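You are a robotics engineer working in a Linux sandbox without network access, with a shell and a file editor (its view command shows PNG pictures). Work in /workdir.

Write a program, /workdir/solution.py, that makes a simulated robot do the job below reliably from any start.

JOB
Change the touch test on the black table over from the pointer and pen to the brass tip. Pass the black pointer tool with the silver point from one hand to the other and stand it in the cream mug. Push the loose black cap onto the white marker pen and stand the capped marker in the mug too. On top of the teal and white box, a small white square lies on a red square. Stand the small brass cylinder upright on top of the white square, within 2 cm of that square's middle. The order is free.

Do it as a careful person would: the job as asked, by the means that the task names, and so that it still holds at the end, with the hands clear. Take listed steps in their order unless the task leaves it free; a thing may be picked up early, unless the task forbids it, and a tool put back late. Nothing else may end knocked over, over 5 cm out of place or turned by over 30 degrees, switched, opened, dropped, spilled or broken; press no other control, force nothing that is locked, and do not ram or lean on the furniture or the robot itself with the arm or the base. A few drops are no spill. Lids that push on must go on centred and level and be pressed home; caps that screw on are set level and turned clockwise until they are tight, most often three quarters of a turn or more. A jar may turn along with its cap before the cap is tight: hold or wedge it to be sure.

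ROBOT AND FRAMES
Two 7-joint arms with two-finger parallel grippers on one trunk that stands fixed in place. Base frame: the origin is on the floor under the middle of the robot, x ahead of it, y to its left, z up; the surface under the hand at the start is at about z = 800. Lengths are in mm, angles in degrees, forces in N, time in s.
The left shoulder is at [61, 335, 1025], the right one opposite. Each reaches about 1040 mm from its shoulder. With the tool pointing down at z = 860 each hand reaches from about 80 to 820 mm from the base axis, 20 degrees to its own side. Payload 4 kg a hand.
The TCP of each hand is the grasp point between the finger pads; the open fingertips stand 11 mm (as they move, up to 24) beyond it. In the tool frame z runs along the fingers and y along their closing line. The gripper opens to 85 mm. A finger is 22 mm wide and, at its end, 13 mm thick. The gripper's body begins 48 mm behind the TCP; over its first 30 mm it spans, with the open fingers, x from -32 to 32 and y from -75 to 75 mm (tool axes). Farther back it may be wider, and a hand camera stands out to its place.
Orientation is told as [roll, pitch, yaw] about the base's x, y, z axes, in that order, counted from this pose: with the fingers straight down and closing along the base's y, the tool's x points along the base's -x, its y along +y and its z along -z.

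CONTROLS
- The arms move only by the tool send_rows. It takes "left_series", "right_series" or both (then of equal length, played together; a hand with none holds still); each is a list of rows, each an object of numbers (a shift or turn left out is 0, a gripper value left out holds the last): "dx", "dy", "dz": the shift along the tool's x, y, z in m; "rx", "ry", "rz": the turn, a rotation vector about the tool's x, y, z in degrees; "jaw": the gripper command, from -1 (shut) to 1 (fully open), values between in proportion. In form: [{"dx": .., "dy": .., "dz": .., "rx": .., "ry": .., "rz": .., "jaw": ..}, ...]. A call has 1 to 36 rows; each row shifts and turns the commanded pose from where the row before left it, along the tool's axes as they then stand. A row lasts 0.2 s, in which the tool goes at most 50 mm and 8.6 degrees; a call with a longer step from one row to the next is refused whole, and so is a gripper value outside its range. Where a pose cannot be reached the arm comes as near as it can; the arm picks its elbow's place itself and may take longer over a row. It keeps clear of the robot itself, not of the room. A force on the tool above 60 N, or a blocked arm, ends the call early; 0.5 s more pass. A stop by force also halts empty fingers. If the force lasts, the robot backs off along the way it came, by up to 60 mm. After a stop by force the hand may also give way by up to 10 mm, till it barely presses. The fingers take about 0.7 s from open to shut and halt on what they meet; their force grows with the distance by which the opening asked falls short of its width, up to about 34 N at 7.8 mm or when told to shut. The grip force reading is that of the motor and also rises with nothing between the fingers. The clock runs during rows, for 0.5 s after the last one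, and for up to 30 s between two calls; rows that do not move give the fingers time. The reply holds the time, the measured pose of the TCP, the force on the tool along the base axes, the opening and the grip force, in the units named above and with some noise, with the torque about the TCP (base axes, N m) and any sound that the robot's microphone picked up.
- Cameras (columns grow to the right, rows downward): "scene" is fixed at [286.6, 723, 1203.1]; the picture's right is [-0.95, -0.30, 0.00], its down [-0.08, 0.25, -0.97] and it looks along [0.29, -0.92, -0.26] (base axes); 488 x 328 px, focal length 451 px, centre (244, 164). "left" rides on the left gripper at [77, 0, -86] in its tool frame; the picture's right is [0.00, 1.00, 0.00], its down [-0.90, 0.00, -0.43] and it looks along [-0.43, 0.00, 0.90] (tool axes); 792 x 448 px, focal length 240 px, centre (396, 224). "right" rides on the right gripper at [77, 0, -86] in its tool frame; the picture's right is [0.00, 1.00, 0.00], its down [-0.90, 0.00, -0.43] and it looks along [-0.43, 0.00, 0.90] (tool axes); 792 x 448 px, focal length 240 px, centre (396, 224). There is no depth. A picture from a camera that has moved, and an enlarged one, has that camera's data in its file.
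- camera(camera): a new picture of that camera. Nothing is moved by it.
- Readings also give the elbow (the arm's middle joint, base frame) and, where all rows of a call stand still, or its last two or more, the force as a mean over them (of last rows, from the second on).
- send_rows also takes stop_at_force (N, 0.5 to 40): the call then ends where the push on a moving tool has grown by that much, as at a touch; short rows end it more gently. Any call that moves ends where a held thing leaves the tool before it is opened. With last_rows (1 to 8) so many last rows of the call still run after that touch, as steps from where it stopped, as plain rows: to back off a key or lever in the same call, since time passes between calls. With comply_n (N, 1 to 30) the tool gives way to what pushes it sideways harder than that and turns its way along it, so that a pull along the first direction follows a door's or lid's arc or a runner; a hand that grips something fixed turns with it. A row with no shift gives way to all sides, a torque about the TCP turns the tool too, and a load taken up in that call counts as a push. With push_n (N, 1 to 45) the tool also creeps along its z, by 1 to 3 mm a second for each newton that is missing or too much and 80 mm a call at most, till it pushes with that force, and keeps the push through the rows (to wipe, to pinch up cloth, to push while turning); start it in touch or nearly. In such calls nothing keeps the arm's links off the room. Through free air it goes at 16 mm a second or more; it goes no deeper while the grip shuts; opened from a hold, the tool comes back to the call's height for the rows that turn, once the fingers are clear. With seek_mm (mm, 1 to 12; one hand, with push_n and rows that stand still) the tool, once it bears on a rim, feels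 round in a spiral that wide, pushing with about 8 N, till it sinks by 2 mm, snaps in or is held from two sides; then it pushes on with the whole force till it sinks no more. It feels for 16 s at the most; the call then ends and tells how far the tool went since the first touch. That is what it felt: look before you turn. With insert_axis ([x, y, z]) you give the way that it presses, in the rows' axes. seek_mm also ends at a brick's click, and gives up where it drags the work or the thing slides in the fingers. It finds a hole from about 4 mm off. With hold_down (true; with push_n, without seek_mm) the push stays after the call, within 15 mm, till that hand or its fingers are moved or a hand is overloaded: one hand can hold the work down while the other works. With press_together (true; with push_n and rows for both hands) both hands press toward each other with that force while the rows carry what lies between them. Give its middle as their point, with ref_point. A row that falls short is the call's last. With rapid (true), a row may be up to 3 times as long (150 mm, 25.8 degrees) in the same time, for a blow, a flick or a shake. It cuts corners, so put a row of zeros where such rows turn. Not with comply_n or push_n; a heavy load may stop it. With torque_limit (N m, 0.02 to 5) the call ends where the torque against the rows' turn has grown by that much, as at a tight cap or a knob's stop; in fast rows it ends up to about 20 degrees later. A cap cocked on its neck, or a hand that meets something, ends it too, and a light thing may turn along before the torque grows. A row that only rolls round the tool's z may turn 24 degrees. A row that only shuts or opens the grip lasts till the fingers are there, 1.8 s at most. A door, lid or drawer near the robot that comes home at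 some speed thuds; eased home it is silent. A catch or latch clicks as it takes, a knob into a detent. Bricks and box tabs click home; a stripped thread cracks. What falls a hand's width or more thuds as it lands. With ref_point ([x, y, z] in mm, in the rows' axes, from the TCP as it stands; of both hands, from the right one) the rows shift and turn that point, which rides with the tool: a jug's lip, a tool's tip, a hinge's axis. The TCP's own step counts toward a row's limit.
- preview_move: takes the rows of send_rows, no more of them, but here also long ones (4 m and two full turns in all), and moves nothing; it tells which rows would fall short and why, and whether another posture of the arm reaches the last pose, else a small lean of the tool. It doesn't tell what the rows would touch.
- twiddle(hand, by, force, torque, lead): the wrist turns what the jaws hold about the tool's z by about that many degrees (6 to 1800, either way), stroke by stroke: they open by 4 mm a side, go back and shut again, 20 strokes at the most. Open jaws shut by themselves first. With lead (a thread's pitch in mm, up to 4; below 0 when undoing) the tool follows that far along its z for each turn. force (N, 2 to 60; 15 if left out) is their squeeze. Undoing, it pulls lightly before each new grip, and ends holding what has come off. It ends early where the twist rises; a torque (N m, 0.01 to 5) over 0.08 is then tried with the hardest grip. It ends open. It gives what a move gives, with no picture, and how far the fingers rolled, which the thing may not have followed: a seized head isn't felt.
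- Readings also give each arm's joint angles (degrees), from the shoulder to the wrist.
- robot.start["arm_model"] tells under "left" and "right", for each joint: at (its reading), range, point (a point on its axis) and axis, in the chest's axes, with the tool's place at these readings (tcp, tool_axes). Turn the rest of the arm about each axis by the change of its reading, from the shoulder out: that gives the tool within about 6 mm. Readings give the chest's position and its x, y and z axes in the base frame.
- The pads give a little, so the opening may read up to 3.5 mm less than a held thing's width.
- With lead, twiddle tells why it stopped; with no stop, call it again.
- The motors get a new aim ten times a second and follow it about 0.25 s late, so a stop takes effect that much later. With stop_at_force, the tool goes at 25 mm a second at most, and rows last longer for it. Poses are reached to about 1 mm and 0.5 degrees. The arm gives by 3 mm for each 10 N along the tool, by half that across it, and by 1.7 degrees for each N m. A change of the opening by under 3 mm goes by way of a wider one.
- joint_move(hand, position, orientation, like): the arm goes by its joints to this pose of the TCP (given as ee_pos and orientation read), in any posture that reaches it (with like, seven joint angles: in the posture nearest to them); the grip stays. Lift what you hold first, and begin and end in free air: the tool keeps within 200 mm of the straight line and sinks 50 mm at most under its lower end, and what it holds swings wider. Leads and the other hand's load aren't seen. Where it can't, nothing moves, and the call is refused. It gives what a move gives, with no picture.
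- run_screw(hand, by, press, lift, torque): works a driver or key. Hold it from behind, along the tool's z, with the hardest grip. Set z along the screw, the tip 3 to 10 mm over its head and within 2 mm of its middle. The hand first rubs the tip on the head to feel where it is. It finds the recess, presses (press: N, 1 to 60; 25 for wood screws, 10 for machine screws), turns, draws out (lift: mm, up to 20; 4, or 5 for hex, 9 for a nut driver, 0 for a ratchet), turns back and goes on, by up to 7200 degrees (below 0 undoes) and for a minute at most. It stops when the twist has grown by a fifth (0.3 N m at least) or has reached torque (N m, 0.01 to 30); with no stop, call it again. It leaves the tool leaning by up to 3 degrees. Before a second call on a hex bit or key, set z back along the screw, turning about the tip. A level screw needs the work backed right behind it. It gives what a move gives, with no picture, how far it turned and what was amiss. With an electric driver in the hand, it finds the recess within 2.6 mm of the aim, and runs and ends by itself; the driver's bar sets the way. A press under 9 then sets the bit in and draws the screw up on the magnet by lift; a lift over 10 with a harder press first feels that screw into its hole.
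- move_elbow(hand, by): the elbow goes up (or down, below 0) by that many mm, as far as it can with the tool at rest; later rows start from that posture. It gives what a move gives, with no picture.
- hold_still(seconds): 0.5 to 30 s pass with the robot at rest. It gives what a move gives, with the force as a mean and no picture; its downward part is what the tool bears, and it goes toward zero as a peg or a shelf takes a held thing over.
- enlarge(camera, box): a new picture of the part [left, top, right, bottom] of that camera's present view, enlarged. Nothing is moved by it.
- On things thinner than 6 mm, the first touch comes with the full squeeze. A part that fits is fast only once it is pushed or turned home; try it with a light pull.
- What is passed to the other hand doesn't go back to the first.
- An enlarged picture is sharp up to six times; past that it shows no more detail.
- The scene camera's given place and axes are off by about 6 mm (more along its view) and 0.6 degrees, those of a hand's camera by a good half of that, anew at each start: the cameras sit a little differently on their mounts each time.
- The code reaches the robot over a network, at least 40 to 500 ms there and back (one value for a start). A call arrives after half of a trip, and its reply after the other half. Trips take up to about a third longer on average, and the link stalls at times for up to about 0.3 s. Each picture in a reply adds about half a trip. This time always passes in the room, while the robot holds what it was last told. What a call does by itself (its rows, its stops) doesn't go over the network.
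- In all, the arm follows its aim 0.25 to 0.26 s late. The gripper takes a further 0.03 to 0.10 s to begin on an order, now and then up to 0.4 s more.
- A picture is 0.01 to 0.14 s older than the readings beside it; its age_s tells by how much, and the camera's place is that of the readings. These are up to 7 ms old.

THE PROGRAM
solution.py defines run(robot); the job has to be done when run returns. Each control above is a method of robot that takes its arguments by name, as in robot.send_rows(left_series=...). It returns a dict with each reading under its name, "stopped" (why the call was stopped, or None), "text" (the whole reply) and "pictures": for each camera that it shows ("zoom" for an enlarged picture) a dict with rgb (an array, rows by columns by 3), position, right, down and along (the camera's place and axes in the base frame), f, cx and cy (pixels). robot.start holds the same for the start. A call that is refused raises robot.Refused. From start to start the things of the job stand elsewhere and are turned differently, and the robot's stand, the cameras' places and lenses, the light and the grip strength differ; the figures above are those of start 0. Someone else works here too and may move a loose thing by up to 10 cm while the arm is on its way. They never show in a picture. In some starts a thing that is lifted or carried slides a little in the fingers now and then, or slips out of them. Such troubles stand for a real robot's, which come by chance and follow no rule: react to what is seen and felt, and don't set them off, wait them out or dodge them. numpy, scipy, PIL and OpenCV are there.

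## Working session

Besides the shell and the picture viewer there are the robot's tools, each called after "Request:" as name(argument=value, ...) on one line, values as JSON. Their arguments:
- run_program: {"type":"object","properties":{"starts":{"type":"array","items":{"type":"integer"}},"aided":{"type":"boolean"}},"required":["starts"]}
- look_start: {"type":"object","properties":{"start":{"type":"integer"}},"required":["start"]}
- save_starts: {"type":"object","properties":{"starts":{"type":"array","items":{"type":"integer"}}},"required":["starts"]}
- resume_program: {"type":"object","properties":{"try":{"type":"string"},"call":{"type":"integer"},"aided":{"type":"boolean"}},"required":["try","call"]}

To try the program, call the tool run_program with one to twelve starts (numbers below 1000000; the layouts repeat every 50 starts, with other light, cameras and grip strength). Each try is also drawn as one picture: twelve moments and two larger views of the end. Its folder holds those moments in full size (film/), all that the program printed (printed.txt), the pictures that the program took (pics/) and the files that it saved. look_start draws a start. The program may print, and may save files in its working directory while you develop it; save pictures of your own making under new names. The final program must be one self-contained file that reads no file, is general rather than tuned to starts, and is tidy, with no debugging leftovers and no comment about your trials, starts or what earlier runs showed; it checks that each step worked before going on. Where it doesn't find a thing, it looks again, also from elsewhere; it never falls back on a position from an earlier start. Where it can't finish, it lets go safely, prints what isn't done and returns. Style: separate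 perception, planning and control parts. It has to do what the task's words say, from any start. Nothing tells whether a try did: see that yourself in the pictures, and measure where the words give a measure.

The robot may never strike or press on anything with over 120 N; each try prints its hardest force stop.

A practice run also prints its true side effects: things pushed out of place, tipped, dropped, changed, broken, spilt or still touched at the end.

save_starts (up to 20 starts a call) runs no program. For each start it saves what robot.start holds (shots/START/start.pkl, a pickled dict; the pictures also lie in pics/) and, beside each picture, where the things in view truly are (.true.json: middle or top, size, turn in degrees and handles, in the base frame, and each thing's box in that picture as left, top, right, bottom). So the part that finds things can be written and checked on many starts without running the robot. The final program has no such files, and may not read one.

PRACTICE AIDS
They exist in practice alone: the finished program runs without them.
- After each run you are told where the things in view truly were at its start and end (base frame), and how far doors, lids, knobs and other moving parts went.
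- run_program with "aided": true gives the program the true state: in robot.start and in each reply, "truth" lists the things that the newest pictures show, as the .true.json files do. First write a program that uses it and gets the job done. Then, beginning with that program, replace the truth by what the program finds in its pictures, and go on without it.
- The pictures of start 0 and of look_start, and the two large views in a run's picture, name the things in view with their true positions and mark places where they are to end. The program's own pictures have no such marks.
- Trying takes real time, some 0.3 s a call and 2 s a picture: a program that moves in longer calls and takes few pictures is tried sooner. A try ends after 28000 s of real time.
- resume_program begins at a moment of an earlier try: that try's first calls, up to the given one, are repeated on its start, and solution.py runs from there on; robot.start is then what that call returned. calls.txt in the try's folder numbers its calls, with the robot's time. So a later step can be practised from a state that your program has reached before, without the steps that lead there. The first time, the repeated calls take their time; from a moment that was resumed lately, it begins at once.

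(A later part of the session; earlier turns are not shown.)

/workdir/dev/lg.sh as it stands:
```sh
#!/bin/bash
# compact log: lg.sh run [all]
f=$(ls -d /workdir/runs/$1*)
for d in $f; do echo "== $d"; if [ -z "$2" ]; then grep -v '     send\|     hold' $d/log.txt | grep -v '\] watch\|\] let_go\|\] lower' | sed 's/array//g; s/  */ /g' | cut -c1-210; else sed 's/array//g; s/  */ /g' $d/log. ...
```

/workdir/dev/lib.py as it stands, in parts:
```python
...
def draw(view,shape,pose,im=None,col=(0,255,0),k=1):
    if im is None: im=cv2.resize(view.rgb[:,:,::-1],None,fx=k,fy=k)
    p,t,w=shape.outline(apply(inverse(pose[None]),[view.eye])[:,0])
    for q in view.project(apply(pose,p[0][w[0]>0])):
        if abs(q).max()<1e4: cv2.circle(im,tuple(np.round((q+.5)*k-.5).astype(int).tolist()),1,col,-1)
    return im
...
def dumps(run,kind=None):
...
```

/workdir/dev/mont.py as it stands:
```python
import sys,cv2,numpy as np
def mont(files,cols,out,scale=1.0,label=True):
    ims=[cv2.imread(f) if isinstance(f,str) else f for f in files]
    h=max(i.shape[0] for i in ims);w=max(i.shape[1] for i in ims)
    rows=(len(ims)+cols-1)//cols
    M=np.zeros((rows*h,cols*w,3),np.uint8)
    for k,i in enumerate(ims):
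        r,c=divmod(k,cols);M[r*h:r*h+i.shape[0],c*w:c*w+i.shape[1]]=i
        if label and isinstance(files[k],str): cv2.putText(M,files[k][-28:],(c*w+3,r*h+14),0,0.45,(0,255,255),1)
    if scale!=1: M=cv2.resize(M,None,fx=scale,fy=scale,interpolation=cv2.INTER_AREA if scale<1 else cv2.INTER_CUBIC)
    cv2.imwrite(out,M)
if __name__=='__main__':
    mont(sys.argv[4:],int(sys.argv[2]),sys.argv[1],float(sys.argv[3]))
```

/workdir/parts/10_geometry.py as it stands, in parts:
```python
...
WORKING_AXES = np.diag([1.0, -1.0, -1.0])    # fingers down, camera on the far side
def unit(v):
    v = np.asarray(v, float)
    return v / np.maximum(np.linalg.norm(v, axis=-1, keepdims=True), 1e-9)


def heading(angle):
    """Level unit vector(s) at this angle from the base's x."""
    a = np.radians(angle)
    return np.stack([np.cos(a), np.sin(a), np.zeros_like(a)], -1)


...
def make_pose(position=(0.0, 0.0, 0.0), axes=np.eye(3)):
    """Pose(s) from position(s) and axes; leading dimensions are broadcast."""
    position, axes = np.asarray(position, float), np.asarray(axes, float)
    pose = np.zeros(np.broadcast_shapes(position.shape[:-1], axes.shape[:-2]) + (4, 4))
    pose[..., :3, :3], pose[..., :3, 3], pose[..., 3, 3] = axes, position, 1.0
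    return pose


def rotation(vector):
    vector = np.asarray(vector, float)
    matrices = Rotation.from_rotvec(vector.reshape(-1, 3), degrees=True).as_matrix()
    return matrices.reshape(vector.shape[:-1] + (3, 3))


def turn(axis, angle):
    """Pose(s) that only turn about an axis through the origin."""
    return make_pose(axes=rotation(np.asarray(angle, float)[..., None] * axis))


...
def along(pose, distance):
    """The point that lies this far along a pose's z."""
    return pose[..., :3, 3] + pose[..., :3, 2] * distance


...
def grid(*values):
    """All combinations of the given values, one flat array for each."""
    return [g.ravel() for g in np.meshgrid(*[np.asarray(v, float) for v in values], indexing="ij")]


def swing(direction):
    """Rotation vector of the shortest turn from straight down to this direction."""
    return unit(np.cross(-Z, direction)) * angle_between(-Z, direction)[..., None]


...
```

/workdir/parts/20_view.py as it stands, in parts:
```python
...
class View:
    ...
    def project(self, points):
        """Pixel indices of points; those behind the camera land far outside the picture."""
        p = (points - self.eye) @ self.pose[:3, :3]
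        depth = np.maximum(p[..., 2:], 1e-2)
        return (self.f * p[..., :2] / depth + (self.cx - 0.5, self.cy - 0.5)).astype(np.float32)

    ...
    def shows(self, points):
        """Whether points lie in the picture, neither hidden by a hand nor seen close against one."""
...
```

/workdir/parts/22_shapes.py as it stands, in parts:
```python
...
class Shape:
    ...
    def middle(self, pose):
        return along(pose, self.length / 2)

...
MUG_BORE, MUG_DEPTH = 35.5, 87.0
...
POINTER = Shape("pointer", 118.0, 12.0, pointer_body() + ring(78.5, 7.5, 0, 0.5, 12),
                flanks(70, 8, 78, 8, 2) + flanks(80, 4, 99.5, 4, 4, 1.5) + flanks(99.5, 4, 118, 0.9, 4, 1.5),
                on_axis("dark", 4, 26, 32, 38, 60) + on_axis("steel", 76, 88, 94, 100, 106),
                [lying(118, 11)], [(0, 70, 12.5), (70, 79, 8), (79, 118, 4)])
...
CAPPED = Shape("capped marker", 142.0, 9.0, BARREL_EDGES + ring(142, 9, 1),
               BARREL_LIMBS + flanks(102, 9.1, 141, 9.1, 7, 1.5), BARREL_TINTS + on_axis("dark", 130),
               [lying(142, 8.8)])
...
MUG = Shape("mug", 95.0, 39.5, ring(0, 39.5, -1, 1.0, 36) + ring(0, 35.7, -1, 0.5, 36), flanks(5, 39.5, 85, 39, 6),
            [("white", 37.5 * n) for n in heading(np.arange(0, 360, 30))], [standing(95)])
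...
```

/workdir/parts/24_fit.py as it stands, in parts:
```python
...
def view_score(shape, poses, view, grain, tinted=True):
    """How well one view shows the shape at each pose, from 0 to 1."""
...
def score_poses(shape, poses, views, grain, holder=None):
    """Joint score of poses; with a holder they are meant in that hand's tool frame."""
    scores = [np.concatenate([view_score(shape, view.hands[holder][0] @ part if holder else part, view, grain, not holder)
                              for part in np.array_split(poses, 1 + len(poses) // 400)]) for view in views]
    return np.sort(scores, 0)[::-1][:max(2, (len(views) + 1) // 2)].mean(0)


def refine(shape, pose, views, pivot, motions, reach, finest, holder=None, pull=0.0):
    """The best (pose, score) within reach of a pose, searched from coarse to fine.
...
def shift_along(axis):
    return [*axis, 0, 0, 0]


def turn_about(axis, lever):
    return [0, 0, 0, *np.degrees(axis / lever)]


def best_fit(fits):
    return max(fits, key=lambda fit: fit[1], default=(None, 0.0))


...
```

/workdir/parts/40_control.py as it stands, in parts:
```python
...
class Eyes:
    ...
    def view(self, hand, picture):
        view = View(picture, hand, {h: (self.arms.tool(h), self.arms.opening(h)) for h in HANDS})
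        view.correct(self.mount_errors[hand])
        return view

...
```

```bash
cd /workdir; dev/lg.sh 010_start13; dev/lg.sh 010_start16 all | head -90
```

```text
== /workdir/runs/010_start13
[9 10s c27] recognise box True 0.71 (([703. , 267.2, 880. ]), 0, 1) ([703.0, 267.0, 840.0], -1.0, 0)
[9 10s c29] recognise white square True 0.61 (([689.2, 239.5, 897. ]), 0, 1) ([690.0, 240.0, 894.0], 0.0, 0)
[9 10s c31] recognise mug True 0.63 (([ 795. , -287.8, 847.5]), 0, -1) ([780.0, -278.0, 847.0], 144.0, 0)
[9 10s c37] recognise marker True 0.43 (([621.8, -85.8, 808.5]), 89, 0) ([622.0, -86.0, 808.0], -2.0, 90)
[9 10s c45] recognise pointer True 0.41 (([919.8, 24.2, 811. ]), -32, 0) ([919.0, 24.0, 811.0], -33.0, 0)
[9 10s c48] recognise brass cylinder True 0.61 (([827.5, -86.2, 820. ]), 0, -1) ([828.0, -87.0, 820.0], 123.0, 0)
[9 10s c51] recognise cap True 0.54 (([ 499.8, -129.8, 821. ]), 0, -1) ([499.0, -130.0, 821.0], 0.0, 0)
[9 10s c51] stow_pointer 
[9 10s c51] pick pointer
[11 44s c53] plan 3.3 l[904. 31. 828.] tilt 40 az -17 tw -17 50.0 o[-42.9 -0. -14.3] ax50.0
[15 47s c56] recognise pointer True 0.53 (([919.5, 23.5, 811. ]), -33, 0) ([919.0, 24.0, 811.0], -33.0, 0)
[19 57s c57] take_over_pointer left
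[28 70s c61] held pointer left 2 0.39 o[-42.9 -0. -14.3] ax50.0 -> o[-43.5 0.1 -13.4] ax51.2 | mid [408.7 -15.9 898.5] tilt 163.7 ([409.0, -17.0, 899.0], -168.0, 99)
[31 79s c61] hand_on left
[33 82s c62] bring_over right mug
[33 82s c63] plan 2.3 r[ 797. -287. 927.] tilt 36 az 30 tw 30 40.0 
[41 96s c67] held pointer right 2 0.42 o[ 7.4 -0.2 6.9] ax-40.1 -> o[7.6 0.1 6.5] ax-41.3 | mid [ 800.5 -283.7 989.5] tilt 174.6 ([802.0, -285.0, 990.0], -140.0, 95)
[43 96s c68] recognise mug True 0.58 (([ 794. , -287.8, 847.5]), 0, -1) ([780.0, -278.0, 847.0], 144.0, 0)
[43 96s c68] plan 1.2 r[ 796. -289. 926.] tilt 37 az 10 tw 10 40.0 
[53 112s c72] held pointer right 2 0.44 o[7.6 0.1 6.5] ax-41.3 -> o[7.6 1.1 6.5] ax-41.3 | mid [ 802.6 -288.7 989.1] tilt 176.1 ([803.0, -289.0, 989.0], -153.0, 94)
[55 112s c73] recognise mug True 0.58 (([ 794.5, -288. , 847.5]), 0, -1) ([780.0, -278.0, 847.0], 144.0, 0)
[55 112s c73] plan 1.1 r[ 797. -289. 926.] tilt 37 az 10 tw 10 40.0 
[59 125s c74] recognise mug True 0.56 (([ 794.8, -287.2, 847.5]), 0, -1) ([780.0, -278.0, 847.0], 144.0, 0)
[61 128s c74] check_mug pointer
[71 139s c78] recognise mug True 0.51 (([ 795. , -287.8, 847.5]), 0, -1) ([780.0, -278.0, 847.0], 144.0, 0)
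[71 139s c79] recognise pointer False 0.07 (([ 802.2, -286.9, 866. ]), 178, -1) ([810.0, -283.0, 865.0], -147.0, 102)
[71 139s c82] in mug pointer 0.25 [ 782.1 -289.8 865.5] tilt 19.9 ([810.0, -283.0, 865.0], -147.0, 102)
[71 139s c82] stow_marker 
[71 139s c83] pick cap
[73 149s c84] plan 1.8 l[ 497. -120. 839.] tilt 55 az -75 tw -75 44.2 o[ 8.2 -0. 6.2] ax-55.0
[77 153s c87] recognise cap True 0.42 (([ 500. , -130.5, 821. ]), 0, -1) ([499.0, -130.0, 821.0], 0.0, 0)
[82 164s c87] pick marker
[84 168s c88] plan 0.8 r[622. -92. 826.] tilt 0 az 60 tw 89 43.0 o[-58. -0. 17.5] ax90.0
[88 172s c90] recognise marker True 0.49 (([622.2, -85.8, 808.5]), 88, 0) ([622.0, -86.0, 808.0], -2.0, 90)
[92 182s c90] press_cap right
[92 182s c90] aim_cap right
[101 191s c93] held cap left 2 0.33 o[ 8.2 -0. 6.2] ax-55.0 -> o[ 8.3 -1.5 6.3] ax-55.8 | mid [491.4 74.3 945.8] tilt 103.5 ([492.0, 74.0, 947.0], 90.0, 76)
[103 191s c95] held marker right 2 0.26 o[-58. -0. 17.5] ax90.0 -> o[-59. 1.1 17.5] ax90.0 | mid [424.2 14.5 898.5] tilt 75.9 ([424.0, 15.0, 899.0], 91.0, 76)
[123 225s c95] hand_on right
[125 228s c95] bring_over left mug
[125 228s c96] plan 4.1 l[ 786. -261. 947.] tilt 56 az -35 tw -35 34.0 
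[135 241s c98] held capped marker left 2 0.53 o[-109.1 -1.5 86.1] ax124.2 -> o[-108. -0.5 86.5] ax124.7 | mid [ 795.7 -265.6 995.1] tilt 0.4 ([797.0, -266.0, 994.0], 41.0, 1)
[137 241s c99] recognise mug True 0.49 (([ 795.5, -287.5, 847.5]), 0, -1) ([780.0, -278.0, 847.0], 144.0, 0)
[137 241s c99] plan 2.9 l[ 787. -260. 946.] tilt 55 az -35 tw -35 34.0 
[142 254s c100] recognise mug True 0.42 (([ 795.2, -287.5, 847.5]), 0, -1) ([781.0, -278.0, 847.0], 144.0, 0)
[144 257s c100] check_mug capped marker
[154 268s c102] recognise mug True 0.44 (([ 794.5, -286.8, 847.5]), 0, -1) ([781.0, -278.0, 847.0], 144.0, 0)
[154 268s c102] recognise capped marker False 0.18 (([ 795. , -265.6, 878.8]), -177, 1) ([796.0, -265.0, 872.0], 41.0, 1)
[154 268s c105] in mug capped marker 0.20 [ 775.9 -283.3 868.3] tilt 23.6 ([796.0, -265.0, 872.0], 41.0, 1)
[154 268s c105] stow_marker 
[154 268s c105] check_mug capped marker
[162 277s c107] recognise mug True 0.44 (([ 795.2, -288. , 847.5]), 0, -1) ([781.0, -278.0, 847.0], 144.0, 0)
[162 277s c108] in mug capped marker 0.25 [ 779.7 -270. 882.6] tilt 159.1 ([796.0, -265.0, 872.0], 41.0, 1)
[162 277s c108] set_brass 
[162 277s c108] pick brass cylinder
[162 277s c109] plan 0.3 r[820. -91. 832.] tilt 50 az 30 tw 30 51.0 o[11.5 -0. 2. ] ax-50.0
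[166 285s c110] recognise brass cylinder True 0.6 (([828. , -87.2, 820. ]), 0, -1) ([828.0, -87.0, 820.0], 123.0, 0)
[171 295s c110] bring_over right white square
[171 295s c110] plan 2.1 r[682. 235. 929.] tilt 50 az 30 tw 30 41.0 
[179 304s c112] held brass cylinder right 2 0.45 o[11.5 -0. 2. ] ax-50.0 -> o[12. 0.3 1.5] ax-50.0 | mid [688.2 239.6 952.7] tilt 179.2 ([689.0, 240.0, 951.0], 123.0, 0)
[181 304s c113] recognise white square True 0.33 (([688.8, 239.2, 897. ]), 0, 1) ([690.0, 240.0, 894.0], 0.0, 0)
[181 304s c113] plan 1.5 r[681. 235. 929.] tilt 50 az 29 tw 30 41.0 
[186 316s c113] check_square 
[192 322s c116] recognise brass cylinder True 0.54 (([686.8, 241.8, 917. ]), 0, -1) ([689.0, 240.0, 917.0], 123.0, 0)
[194 328s c117] END ['capped marker', 'brass cylinder', 'pointer']
== /workdir/runs/010_start16
[1 4s c8] send 13 l[ 399. 169. 1040.] tilt 0 az 90 tw -90 w 85.2 0.1 F [0.2, 0.0, -0.4] q [17, 11, -10, 96, 2, 74, 63] de 12 
[1 4s c8] send 13 r[ 400. -201. 1040.] tilt 0 az -135 tw 90 w 85.3 0.0 F [0.0, 0.1, 0.2] q [-24, 16, -57, 97, 14, 75, 54] de 80 
[4 9s c8] send 15 l[ 420. 109. 1020.] tilt 20 az -20 tw -0 w 85.2 0.0 F [-0.3, -0.6, 0.2] q [31, 5, -5, 110, 8, 46, -40] de 5 
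[4 9s c8] send 15 r[ 420. -221. 1021.] tilt 20 az 9 tw -0 w 85.3 0.1 F [-0.4, 1.0, -0.7] q [-24, -1, -42, 116, 3, 45, -20] de 9 
[7 12s c8] send 6 l[ 601. 39. 1019.] tilt 35 az -25 tw -10 w 85.2 0.1 F [-0.8, 0.1, -0.6] q [26, 22, -5, 95, 10, 29, -27] de 11 
[7 12s c8] send 6 r[ 618. -230. 1023.] tilt 35 az 10 tw 0 w 85.3 0.0 F [-0.4, 0.7, -0.3] q [-17, 20, -35, 102, 28, 29, -34] de 65 
[9 12s c22] recognise box True 0.72 (([653.2, 216.8, 880. ]), 0, 1) ([653.0, 217.0, 840.0], -1.0, 0)
[9 12s c24] recognise white square True 0.54 (([640.2, 190.2, 897. ]), 0, 1) ([640.0, 190.0, 894.0], 0.0, 0)
[9 12s c26] recognise mug True 0.59 (([ 594.8, -343.5, 847.5]), 0, -1) ([580.0, -333.0, 847.0], 146.0, 0)
[9 12s c35] recognise marker True 0.45 (([ 571.2, -135.5, 808.5]), 89, 0) ([572.0, -136.0, 808.0], -2.0, 90)
[9 12s c43] recognise pointer True 0.5 (([594.5, -33.8, 811. ]), 4, 0) ([594.0, -34.0, 811.0], 4.0, 0)
[9 12s c46] recognise brass cylinder True 0.64 (([440. , -91.8, 820. ]), 0, -1) ([440.0, -92.0, 820.0], 22.0, 0)
[9 12s c48] recognise cap True 0.53 (([ 449.5, -180. , 821. ]), 0, -1) ([449.0, -180.0, 821.0], 0.0, 0)
[9 12s c48] stow_pointer 
[9 12s c48] pick pointer
[11 46s c50] send 8 l[464. 296. 949.] tilt 15 az -30 tw -30 w 85.2 0.0 F [-0.4, 0.8, 0.2] q [-15, 12, -17, 115, -6, 40, 33] de 26 
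[11 46s c50] plan 1.1 r[592. -34. 826.] tilt 0 az -10 tw 19 50.0 o[-56. -0. 14.7] ax90.0
[13 50s c50] send 8 r[593. -33. 898.] tilt 0 az -71 tw 19 w 50.3 0.1 F [0.3, -0.3, 0.5] q [14, 52, -35, 60, 28, 75, -26] de 93 
[15 50s c52] recognise pointer True 0.45 (([594. , -34.3, 811. ]), 4, 0) ([594.0, -34.0, 811.0], 4.0, 0)
[16 54s c52] send 3 r[592. -33. 872.] tilt 0 az -71 tw 19 w 50.3 0.0 F [-0.3, -0.4, 0.1] q [14, 54, -34, 62, 29, 72, -27] de 91 
[17 55s c52] send 2 r[591. -35. 871.] tilt 0 az -26 tw 19 w 50.3 0.1 F [-0.8, -0.2, -0.3] q [14, 54, -34, 63, 29, 71, -27] de 94 
[18 58s c52] send 12 5.0 r[589. -36. 825.] tilt 0 az -70 tw 20 w 49.9 0.0 F [-0.4, 0.4, -0.1] q [14, 57, -34, 66, 31, 66, -29] de 99 
[19 60s c52] send 2 r[592. -35. 825.] tilt 0 az -70 tw 20 w 49.9 0.1 F [0.3, -0.7, -1.3] q [14, 57, -34, 65, 31, 66, -28] de 102 
[20 61s c52] send 2 r[592. -35. 826.] tilt 0 az 83 tw 20 w 24.1 39.8 F [0.1, 0.5, -0.7] q [13, 57, -35, 66, 31, 66, -28] de 102 
[21 63s c52] send 5 r[591. -35. 876.] tilt 0 az 83 tw 20 w 24.1 39.8 F [0.0, -0.7, -0.5] q [14, 53, -35, 63, 29, 72, -27] de 93 
[21 63s c53] take_over_pointer right
[24 72s c55] send 23 r[473. -2. 910.] tilt 60 az 120 tw -90 w 24.1 39.8 F [0.3, -0.8, -1.7] q [-10, 59, -39, 82, -28, 66, -91] de 138 
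[26 76s c56] send 11 l[446. 63. 998.] tilt 32 az -41 tw 32 w 46.3 0.1 F [0.7, 0.1, 0.2] q [19, 8, -14, 118, -6, 24, -60] de 14 
[30 76s c57] held pointer right 2 0.33 o[-56. -0. 14.7] ax90.0 -> o[-58.7 0.1 20.6] ax85.8 | mid [462.3 17.3 897.4] tilt 142.3 ([465.0, 9.0, 900.0], -104.0, 56)
[31 81s c57] send 2 l[447. 65. 999.] tilt 29 az -37 tw 30 w 46.3 0.0 F [-0.3, 0.0, -0.2] q [22, 8, -12, 115, 0, 28, -64] de 12 
[32 82s c57] send 2 l[445. 64. 997.] tilt 28 az -37 tw 30 w 46.3 0.0 F [-0.1, -0.2, 0.8] q [22, 8, -12, 115, 1, 29, -65] de 12 
[33 84s c57] send 2 l[446. 64. 998.] tilt 29 az -36 tw 31 w 46.3 0.0 F [-0.3, 0.2, 0.0] q [23, 8, -12, 115, 2, 28, -67] de 12 
[34 87s c57] send 14 4.0 l[468. 48. 945.] tilt 29 az -36 tw 31 w 46.3 0.0 F [0.3, 0.0, -0.7] q [26, 16, -9, 116, 6, 19, -70] de 18 
[35 88s c57] send 2 l[469. 46. 945.] tilt 29 az -38 tw 30 w 46.3 0.0 F [-0.9, 0.2, 0.4] q [24, 17, -11, 116, 4, 19, -68] de 21 
[36 90s c57] send 2 l[470. 46. 946.] tilt 29 az -38 tw 31 w 24.4 40.1 F [1.4, 0.1, 1.8] q [24, 17, -12, 116, 4, 18, -68] de 21 
[36 90s c57] hand_on right
[37 92s c57] send 2 r[473. -2. 910.] tilt 60 az 120 tw -90 w 42.2 0.0 F [0.0, 0.9, -0.4] q [-11, 59, -39, 82, -28, 66, -91] de 136 
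[38 94s c57] send 6 r[505. -56. 945.] tilt 60 az 120 tw -90 w 42.2 0.2 F [-0.3, 1.3, 0.0] q [-14, 58, -38, 74, -27, 77, -92] de 123 
[38 94s c58] bring_over left mug
[38 94s c59] plan 2.9 l[ 578. -334. 923.] tilt 44 az -41 tw -39 40.0 
[40 103s c60] send 24 r[ 466. -301. 950.] tilt 15 az 31 tw 30 w 42.2 0.0 F [-0.5, -0.5, -0.1] q [-51, 24, -65, 113, 24, 44, 5] de 129 
[40 103s c60] plan 3.0 l[ 571. -329. 921.] tilt 47 az -49 tw -50 40.0 
[40 103s c61] plan 3.0 l[ 579. -332. 923.] tilt 43 az -60 tw -60 40.0 
[40 103s c62] plan 3.1 l[ 585. -326. 923.] tilt 44 az -71 tw -69 40.0 
[40 103s c63] plan 3.2 l[ 575. -341. 923.] tilt 43 az -30 tw -30 40.0 
[40 103s c64] plan 3.3 l[ 582. -319. 921.] tilt 47 az -79 tw -80 40.0 
[40 103s c64] plan 3.3 l[ 580. -344. 924.] tilt 40 az -52 tw -49 40.0 
[40 103s c65] plan 3.4 l[ 589. -321. 923.] tilt 43 az -55 tw -48 40.0 
[40 103s c66] TROUBLE in bring_over no way was found to get there
[40 103s c66] stow_pointer 
[40 103s c67] bring_over left mug
[40 103s c67] plan 2.9 l[ 578. -334. 923.] tilt 44 az -41 tw -39 40.0 
[40 103s c68] plan 3.0 l[ 571. -329. 921.] tilt 47 az -49 tw -50 40.0 
[40 103s c69] plan 3.0 l[ 579. -332. 923.] tilt 43 az -60 tw -60 40.0 
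[40 103s c69] plan 3.1 l[ 585. -326. 923.] tilt 44 az -71 tw -69 40.0 
[40 103s c70] plan 3.2 l[ 575. -341. 923.] tilt 43 az -30 tw -30 40.0 
[40 103s c71] plan 3.3 l[ 582. -319. 921.] tilt 47 az -79 tw -80 40.0 
[40 103s c72] plan 3.3 l[ 580. -344. 924.] tilt 40 az -52 tw -49 40.0 
[40 103s c72] plan 3.4 l[ 589. -321. 923.] tilt 43 az -55 tw -48 40.0 
[40 103s c73] TROUBLE in bring_over no way was found to get there
[40 103s c73] stow_pointer 
[40 103s c74] bring_over left mug
[40 103s c75] plan 2.9 l[ 578. -334. 923.] tilt 44 az -41 tw -39 40.0 
[40 103s c75] plan 3.0 l[ 571. -329. 921.] tilt 47 az -49 tw -50 40.0 
[40 103s c76] plan 3.0 l[ 579. -332. 923.] tilt 43 az -60 tw -60 40.0 
[40 103s c77] plan 3.1 l[ 585. -326. 923.] tilt 44 az -71 tw -69 40.0 
[40 103s c78] plan 3.2 l[ 575. -341. 923.] tilt 43 az -30 tw -30 40.0 
[40 103s c78] plan 3.3 l[ 582. -319. 921.] tilt 47 az -79 tw -80 40.0 
[40 103s c79] plan 3.3 l[ 580. -344. 924.] tilt 40 az -52 tw -49 40.0 
[40 103s c80] plan 3.4 l[ 589. -321. 923.] tilt 43 az -55 tw -48 40.0 
[40 103s c81] TROUBLE in bring_over no way was found to get there
[40 103s c81] stow_pointer 
[40 103s c81] bring_over left mug
[40 103s c82] plan 2.9 l[ 578. -334. 923.] tilt 44 az -41 tw -39 40.0 
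[40 103s c83] plan 3.0 l[ 571. -329. 921.] tilt 47 az -49 tw -50 40.0 
[40 103s c84] plan 3.0 l[ 579. -332. 923.] tilt 43 az -60 tw -60 40.0 
[40 103s c84] plan 3.1 l[ 585. -326. 923.] tilt 44 az -71 tw -69 40.0 
[40 103s c85] plan 3.2 l[ 575. -341. 923.] tilt 43 az -30 tw -30 40.0 
[40 103s c86] plan 3.3 l[ 582. -319. 921.] tilt 47 az -79 tw -80 40.0 
[40 103s c87] plan 3.3 l[ 580. -344. 924.] tilt 40 az -52 tw -49 40.0 
[40 103s c87] plan 3.4 l[ 589. -321. 923.] tilt 43 az -55 tw -48 40.0 
[40 103s c88] TROUBLE in bring_over no way was found to get there
[40 103s c88] stow_pointer 
[40 103s c89] bring_over left mug
[40 103s c89] plan 2.9 l[ 578. -334. 923.] tilt 44 az -41 tw -39 40.0 
[40 103s c90] plan 3.0 l[ 571. -329. 921.] tilt 47 az -49 tw -50 40.0 
[40 103s c91] plan 3.0 l[ 579. -332. 923.] tilt 43 az -60 tw -60 40.0 
[40 103s c92] plan 3.1 l[ 585. -326. 923.] tilt 44 az -71 tw -69 40.0 
[40 103s c92] plan 3.2 l[ 575. -341. 923.] tilt 43 az -30 tw -30 40.0 
```

View /workdir/runs/010_start13/film.png

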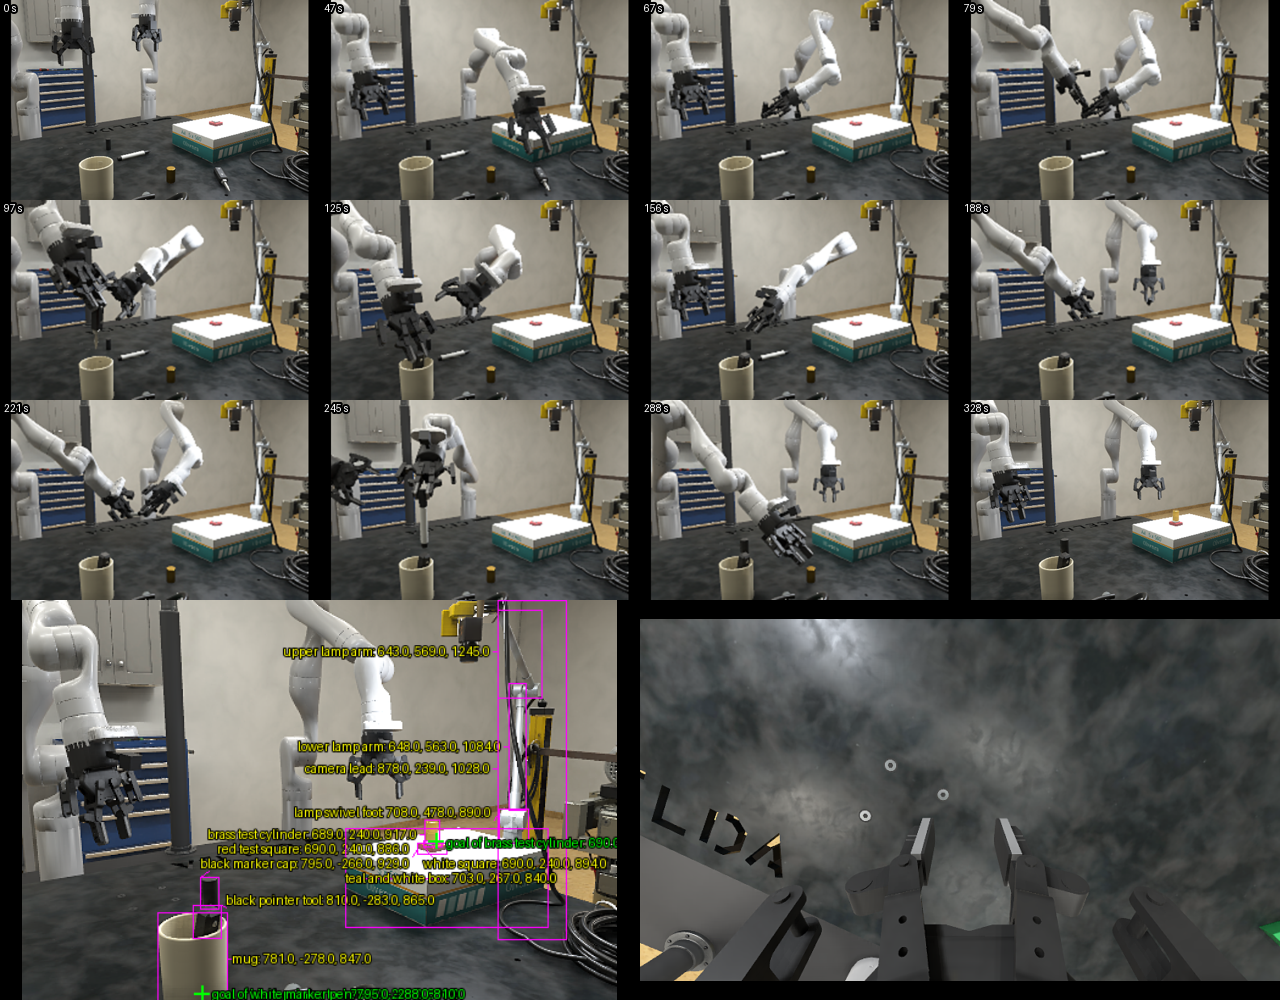

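```bash
cd /workdir/dev; cat lib.py; cat v_held.py; cat ed.py
```

```text
import glob,pickle,time,sys
src=''.join(open(f).read() for f in sorted(glob.glob('/workdir/parts/*.py')))
exec(compile(src,'parts','exec'),globals())
np.set_printoptions(precision=2,suppress=True,linewidth=200)
def load_survey(d):
    S,T=pickle.load(open(d+'/shots.pkl','rb'))
    V=[]
    for tag,h,c,(p,R) in S:
        other=[s for s in S if s[0]==tag and s[1]!=h][0]
        v=View(c,h,{h:(make_pose(p,R),85.),OTHER[h]:(make_pose(*other[3]),85.)});v.tag=tag;V.append(v)
    return V,T
NAMES={'pointer':'black pointer tool','marker':'white marker pen','cap':'black marker cap','brass cylinder':'brass test cylinder','mug':'mug','box':'teal and white box','red square':'red test square','white square':'white square'}
def true_xy(shape,T):
    t=T[NAMES[shape.name]];c=np.array(t['centre'],float)
    if shape is MUG:c=c-17.8*heading(t['yaw'])
    return c[:2],t['yaw']+(90 if shape is MARKER else 0)
def draw(view,shape,pose,im=None,col=(0,255,0),k=1):
    if im is None: im=cv2.resize(view.rgb[:,:,::-1],None,fx=k,fy=k)
    p,t,w=shape.outline(apply(inverse(pose[None]),[view.eye])[:,0])
    for q in view.project(apply(pose,p[0][w[0]>0])):
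        if abs(q).max()<1e4: cv2.circle(im,tuple(np.round((q+.5)*k-.5).astype(int).tolist()),1,col,-1)
    return im
SH={s.name:s for s in (POINTER,MARKER,CAPPED,CAP,BRASS,MUG,BOX,WHITE_SQUARE,RED_SQUARE)}
def mkview(d):
    P=d['pose'];v=View(dict(rgb=cv2.imdecode(d['png'],1),f=d['f'],cx=d['cx'],cy=d['cy'],position=P[:3,3],right=P[:3,0],down=P[:3,1],along=P[:3,2]),d['hand'],d['hands']);return v
def dumps(run,kind=None):
    out=[]
    with open(f'/workdir/runs/{run}/dump.pkl','rb') as f:
        while True:
            try:d=pickle.load(f)
            except EOFError:break
            if kind in(None,d['kind']):
                d['views']=[mkview(v) for v in d['views']];d['shape']=SH[d['shape']];d['run']=run;out.append(d)
    return out
from mont import mont
from lib import *
ims=[]
for d in dumps(sys.argv[1],'held'):
    if len(sys.argv)>2 and str(d['n']) not in sys.argv[2:]:continue
    for v in d['views']:
        t=v.hands[d['holder']][0]
        im=draw(v,d['shape'],t@d['grip'],col=(0,0,255));draw(v,d['shape'],t@d['fit'],im)
        cv2.putText(im,f"{d['n']} {d['shape'].name} {v.hand} {d['score']:.2f}",(5,20),0,.7,(0,255,255),2);ims.append(im)
mont(ims,3 if len(ims)>4 else 2,'/workdir/dev/m1.png',.7 if len(ims)>4 else 1)
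def sub(f,a,b):
    f='/workdir/parts/'+f;s=open(f).read();assert s.count(a)==1,(f,a[:60],s.count(a));open(f,'w').write(s.replace(a,b))
def between(f,a,b,new):
    """replace from the start of a up to (not including) b"""
    f='/workdir/parts/'+f;s=open(f).read();assert s.count(a)==1,(f,a,s.count(a));i=s.index(a);j=len(s) if b is None else s.index(b,i+len(a));open(f,'w').write(s[:i]+new+s[j:])
```

```bash
cd /workdir/dev; cat > v_mug.py <<'E'
from lib import *
ims=[]
for r in sys.argv[1:]:
  for d in dumps(r,'mug'):
    for v in d['views']:
        im=draw(v,d['shape'],d['fit']);draw(v,MUG,d['mug'],im,(255,0,0))
        cv2.putText(im,f"{d['n']} {d['shape'].name} {v.hand} {d['score']:.2f}",(5,20),0,.7,(0,255,255),2);ims.append(im)
mont(ims,2,'/workdir/dev/m1.png',.8)
E
python3 v_mug.py 010_start13
```

```text
(no output)
```

View /workdir/dev/m1.png

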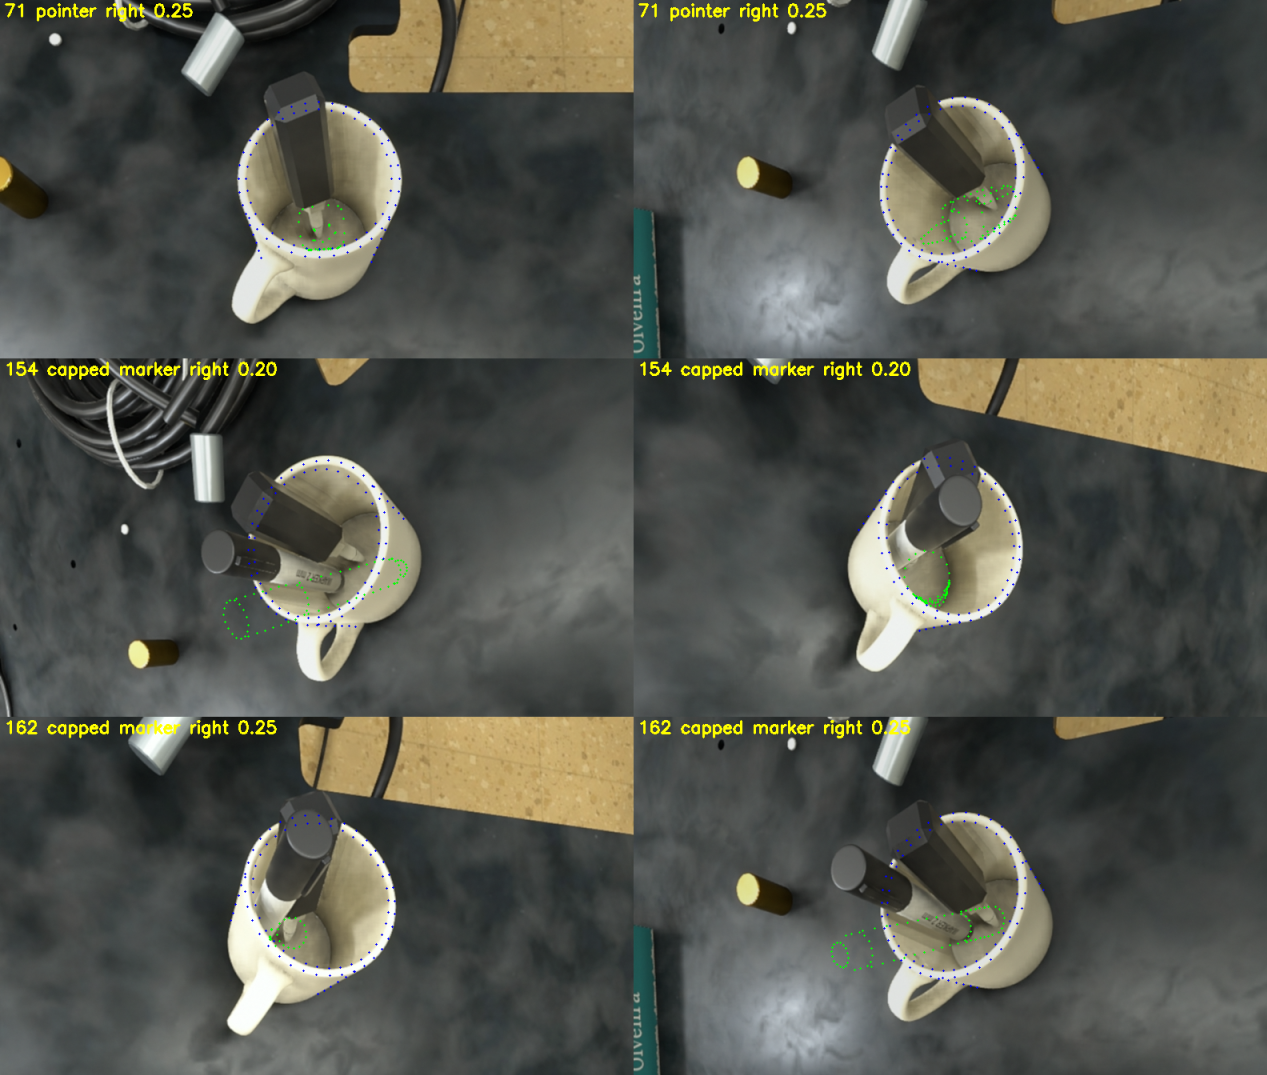

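```bash
cd /workdir/dev; cat > t_mug.py <<'E'
from lib import *
def cands(shape,mug,step=5,astep=10):
    x, y, lean_to, rim = grid(np.arange(-30, 31, step), np.arange(-30, 31, step), np.arange(0, 360, astep), (0.6, 0.8, 1.0))
    feet = along(mug, MUG_DEPTH) + np.outer(x, X) + np.outer(y, Y)
    down = unit(feet - mug[:3, 3] - heading(lean_to) * rim[:, None] * (MUG_BORE - shape.radius))
    poses = make_pose(feet - shape.length * down, rotation(swing(down)) @ rotation(lean_to[:, None] * Z) @ WORKING_AXES)
    poses = poses[np.hypot(x, y) < MUG_BORE - 2]
    return np.concatenate([poses, poses @ shape.reversal])
for d in dumps(sys.argv[1],'mug'):
    sh=d['shape'];P=cands(sh,d['mug']);t=time.time()
    S=np.array([np.concatenate([view_score(sh,p,v,2.0) for p in np.array_split(P,60)]) for v in d['views']])
    mid=along(P,64.5 if sh is CAPPED else 59);e=np.linalg.norm(mid-d['truth']['centre'],axis=1)
    print(sh.name,len(P),time.time()-t)
    for nm,s in (('mean',S.mean(0)),('min',S.min(0))):
        o=np.argsort(-s)[:6];print(nm,s[o],e[o].round(),P[o,2,2].round(2))
    k=np.flatnonzero(e<3);k=k[np.argsort(-S.mean(0)[k])[:3]];print('near truth',S[:,k].T,P[k,2,2])
E
python3 t_mug.py 010_start13
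```

```text
pointer 29592 8.431310415267944
mean [0.17 0.16 0.16 0.16 0.16 0.15] [24. 24. 22. 32. 25. 31.] [-0.91 -0.92 -0.93 -0.93  0.9  -0.96]
min [0.15 0.14 0.14 0.13 0.13 0.13] [30. 25. 24. 27. 24. 24.] [-0.95  0.92 -0.91  0.93  0.91  0.91]
near truth [[0.08 0.19]
 [0.09 0.16]
 [0.1  0.11]] [-0.99 -0.98 -0.99]
capped marker 29592 4.1087164878845215
mean [0.18 0.18 0.17 0.16 0.16 0.15] [13. 15. 26. 16. 21. 10.] [ 0.92 -0.89  0.92  0.94  0.92 -0.93]
min [0.12 0.11 0.11 0.11 0.1  0.1 ] [23. 24. 23. 27. 27. 29.] [-0.91 -0.9  -0.92 -0.9  -0.9  -0.92]
near truth [[ 0.17  0.08]
 [ 0.27 -0.03]
 [ 0.18  0.05]] [1.   0.98 1.  ]
capped marker 29592 4.142632722854614
mean [0.16 0.16 0.16 0.15 0.15 0.15] [14.  8.  2.  4. 31.  4.] [-0.9   1.    1.    1.    0.93  1.  ]
min [0.13 0.13 0.11 0.11 0.11 0.11] [ 4.  8.  5.  4. 23.  2.] [ 1.    1.    1.    1.   -0.93  1.  ]
near truth [[0.11 0.2 ]
 [0.09 0.15]
 [0.06 0.13]] [1. 1. 1.]
```

```bash
cd /workdir/dev; cat > t_mug.py <<'E'
from lib import *
def blind(view,mug,handle):
    view.shows(mug[None,:3,3])
    circle=heading(np.arange(0,360,10.))
    def px(p): return cv2.convexHull(view.project(p).round().astype(np.int32))
    m=np.zeros(view.rgb.shape[:2],np.uint8)
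    cv2.fillConvexPoly(m,px(np.vstack([mug[:3,3]+42*circle,along(mug,95)+42*circle])),1)
    cv2.fillConvexPoly(m,px(mug[:3,3]+33*circle),0)
    view._depth[m>0]=0
def cands(shape,mug,step=7,astep=15,rims=(0.6,1.0)):
    x, y, lean_to, rim = grid(np.arange(-28, 29, step), np.arange(-28, 29, step), np.arange(0, 360, astep), rims)
    feet = along(mug, MUG_DEPTH) + np.outer(x, X) + np.outer(y, Y)
    down = unit(feet - mug[:3, 3] - heading(lean_to) * rim[:, None] * (MUG_BORE - shape.radius))
    poses = make_pose(feet - shape.length * down, rotation(swing(down)) @ rotation(lean_to[:, None] * Z) @ WORKING_AXES)
    poses = poses[np.hypot(x, y) < MUG_BORE - 2]
    return np.concatenate([poses, poses @ shape.reversal])
if __name__=='__main__':
  for d in dumps(sys.argv[1],'mug'):
   for v in d['views']:blind(v,d['mug'],0)
   for sh in (POINTER,CAPPED):
    P=cands(sh,d['mug']);t=time.time()
    for grain in (2.,4.):
        S=np.array([np.concatenate([view_score(sh,p,v,grain) for p in np.array_split(P,30)]) for v in d['views']])
        mid=along(P,64.5 if sh is CAPPED else 59);e=np.linalg.norm(mid-d['truth']['centre'],axis=1)
        print(d['shape'].name,'/',sh.name,grain,len(P),round(time.time()-t,1))
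        s=S.mean(0);o=np.argsort(-s)[:8];print('  ',s[o],e[o].round(),P[o,2,2].round())
        fits=[]
        for pose in P[o]:
            motions = [shift_along(X), shift_along(Y), turn_about(X, 60), turn_about(Y, 60), turn_about(pose[:3, 2], 8)]
            fits.append(refine(sh, pose, d['views'], sh.middle(pose), motions, 2.0, 0.6))
        print('  ->',np.array([f[1] for f in fits]),np.array([np.linalg.norm(along(f[0],64.5 if sh is CAPPED else 59)-d['truth']['centre']) for f in fits]).round())
E
python3 t_mug.py 010_start13
```

```text
pointer / pointer 2.0 6624 1.5
   [0.17 0.16 0.16 0.15 0.15 0.15 0.14 0.14] [28. 27. 25. 25. 26. 28. 23. 25.] [1. 1. 1. 1. 1. 1. 1. 1.]
  -> [0.19 0.19 0.19 0.2  0.22 0.19 0.19 0.21] [26. 26. 25. 28. 22. 26. 23. 24.]
pointer / pointer 4.0 6624 5.7
   [0.2  0.18 0.17 0.17 0.17 0.16 0.16 0.16] [28. 27. 28. 29. 25. 25. 25. 22.] [1. 1. 1. 1. 1. 1. 1. 1.]
  -> [0.19 0.19 0.19 0.16 0.19 0.2  0.2  0.2 ] [26. 26. 26. 29. 29. 28. 28. 24.]
pointer / capped marker 2.0 6624 1.1
   [0.16 0.16 0.15 0.14 0.13 0.13 0.13 0.13] [37. 34. 36. 34. 31. 36. 26. 32.] [-1. -1.  1.  1.  1. -1.  1. -1.]
  -> [0.18 0.12 0.16 0.16 0.17 0.14 0.12 0.2 ] [33. 34. 36. 35. 35. 34. 28. 31.]
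pointer / capped marker 4.0 6624 4.9
   [0.13 0.13 0.12 0.12 0.12 0.11 0.11 0.11] [29. 36. 35. 34. 31. 36. 30. 26.] [ 1.  1.  1.  1.  1. -1.  1.  1.]
  -> [0.18 0.16 0.16 0.16 0.17 0.14 0.14 0.12] [26. 36. 35. 35. 35. 34. 28. 28.]
capped marker / pointer 2.0 6624 1.4
   [0.18 0.18 0.16 0.15 0.15 0.15 0.14 0.14] [29. 25. 26. 21. 18. 27. 29. 25.] [1. 1. 1. 1. 1. 1. 1. 1.]
  -> [0.23 0.23 0.24 0.17 0.18 0.24 0.23 0.18] [30. 25. 28. 24. 15. 28. 30. 29.]
capped marker / pointer 4.0 6624 5.4
   [0.16 0.15 0.14 0.14 0.14 0.14 0.14 0.14] [26. 22. 19. 28. 27. 31. 29. 30.] [ 1.  1.  1. -1. -1. -1.  1. -1.]
  -> [0.24 0.23 0.25 0.08 0.13 0.1  0.23 0.17] [28. 19. 21. 30. 30. 33. 30. 26.]
capped marker / capped marker 2.0 6624 0.9
   [0.16 0.14 0.13 0.13 0.13 0.13 0.13 0.12] [11. 14. 10.  7.  8. 10. 14. 16.] [-1.  1. -1. -1. -1. -1. -1. -1.]
  -> [0.12 0.2  0.1  0.1  0.11 0.1  0.22 0.12] [14. 15. 12.  7.  9. 12. 12. 15.]
capped marker / capped marker 4.0 6624 4.2
   [0.14 0.13 0.13 0.12 0.12 0.12 0.12 0.12] [11.  7.  8.  9. 41. 13.  7. 13.] [-1. -1. -1. -1.  1. -1. -1. -1.]
  -> [0.12 0.1  0.11 0.1  0.17 0.05 0.05 0.11] [14.  7.  9.  8. 41. 11.  8. 14.]
capped marker / pointer 2.0 6624 1.4
   [0.15 0.15 0.15 0.14 0.14 0.14 0.14 0.14] [43. 43. 43. 24. 25. 27. 33. 28.] [1. 1. 1. 1. 1. 1. 1. 1.]
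  -> [0.18 0.18 0.18 0.22 0.18 0.2  0.18 0.18] [45. 45. 44. 22. 22. 25. 33. 25.]
capped marker / pointer 4.0 6624 6.7
   [0.17 0.15 0.15 0.15 0.14 0.14 0.14 0.14] [43. 43. 43. 44. 29. 39. 45. 46.] [ 1.  1.  1.  1. -1.  1.  1.  1.]
  -> [0.18 0.18 0.18 0.19 0.19 0.16 0.16 0.16] [45. 44. 45. 46. 28. 41. 47. 48.]
capped marker / capped marker 2.0 6624 0.9
   [0.18 0.18 0.16 0.16 0.14 0.14 0.13 0.13] [14. 10. 15. 16. 11. 14. 10. 14.] [-1.  1. -1. -1. -1. -1. -1.  1.]
  -> [0.09 0.26 0.09 0.1  0.09 0.09 0.08 0.19] [15.  7. 18. 18. 12. 14.  9. 16.]
capped marker / capped marker 4.0 6624 5.0
   [0.14 0.14 0.13 0.12 0.12 0.12 0.12 0.12] [14.  9. 11. 41. 15. 10. 10. 10.] [-1. -1. -1.  1. -1.  1. -1. -1.]
  -> [0.09 0.08 0.09 0.17 0.09 0.26 0.08 0.08] [15.  9. 12. 43. 18.  7.  9. 10.]
```

```bash
cd /workdir/dev; cat > t_mug2.py <<'E'
from t_mug import *
ims=[]
for d in dumps(sys.argv[1],'mug')[:2]:
    for v in d['views']:blind(v,d['mug'],0)
    sh=d['shape'];P=cands(sh,d['mug'],3,6,(.6,.7,.8,.9,1.))
    mid=along(P,64.5 if sh is CAPPED else 59);e=np.linalg.norm(mid-d['truth']['centre'],axis=1)
    P=P[(e<3)&((P[:,2,2]>0)==(sh is CAPPED))]
    P=np.concatenate([P@turn(Z,r) for r in range(0,180,15)]) if sh is POINTER else P
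    s=score_poses(sh,P,d['views'],1.5);fits=[]
    for pose in P[np.argsort(-s)[:5]]:
        motions = [shift_along(X), shift_along(Y),shift_along(Z), turn_about(X, 60), turn_about(Y, 60), turn_about(pose[:3, 2], 8)]
        fits.append(refine(sh, pose, d['views'], sh.middle(pose), motions, 2.0, 0.5))
    p,s=best_fit(fits);print(s,along(p,0),along(p,sh.length),[ (view_score(sh,p[None],v,g),view_score(sh,p[None],v,g,False)) for v in d['views'] for g in (.5,2)])
    for v in d['views']: ims.append(draw(v,sh,p))
mont(ims,2,'/workdir/dev/m1.png',1)
E
python3 t_mug2.py 010_start13
```

```text
0.3729582496872613 [ 819.32 -276.23  923.85] [ 799.48 -289.3   808.27] [(array([0.33]), array([0.39])), (array([0.1]), array([0.12])), (array([0.41]), array([0.48])), (array([0.25]), array([0.29]))]
0.3271223882741119 [ 793.39 -260.61  807.96] [ 795.13 -264.93  949.88] [(array([0.25]), array([0.31])), (array([0.25]), array([0.31])), (array([0.41]), array([0.53])), (array([0.13]), array([0.17]))]
```

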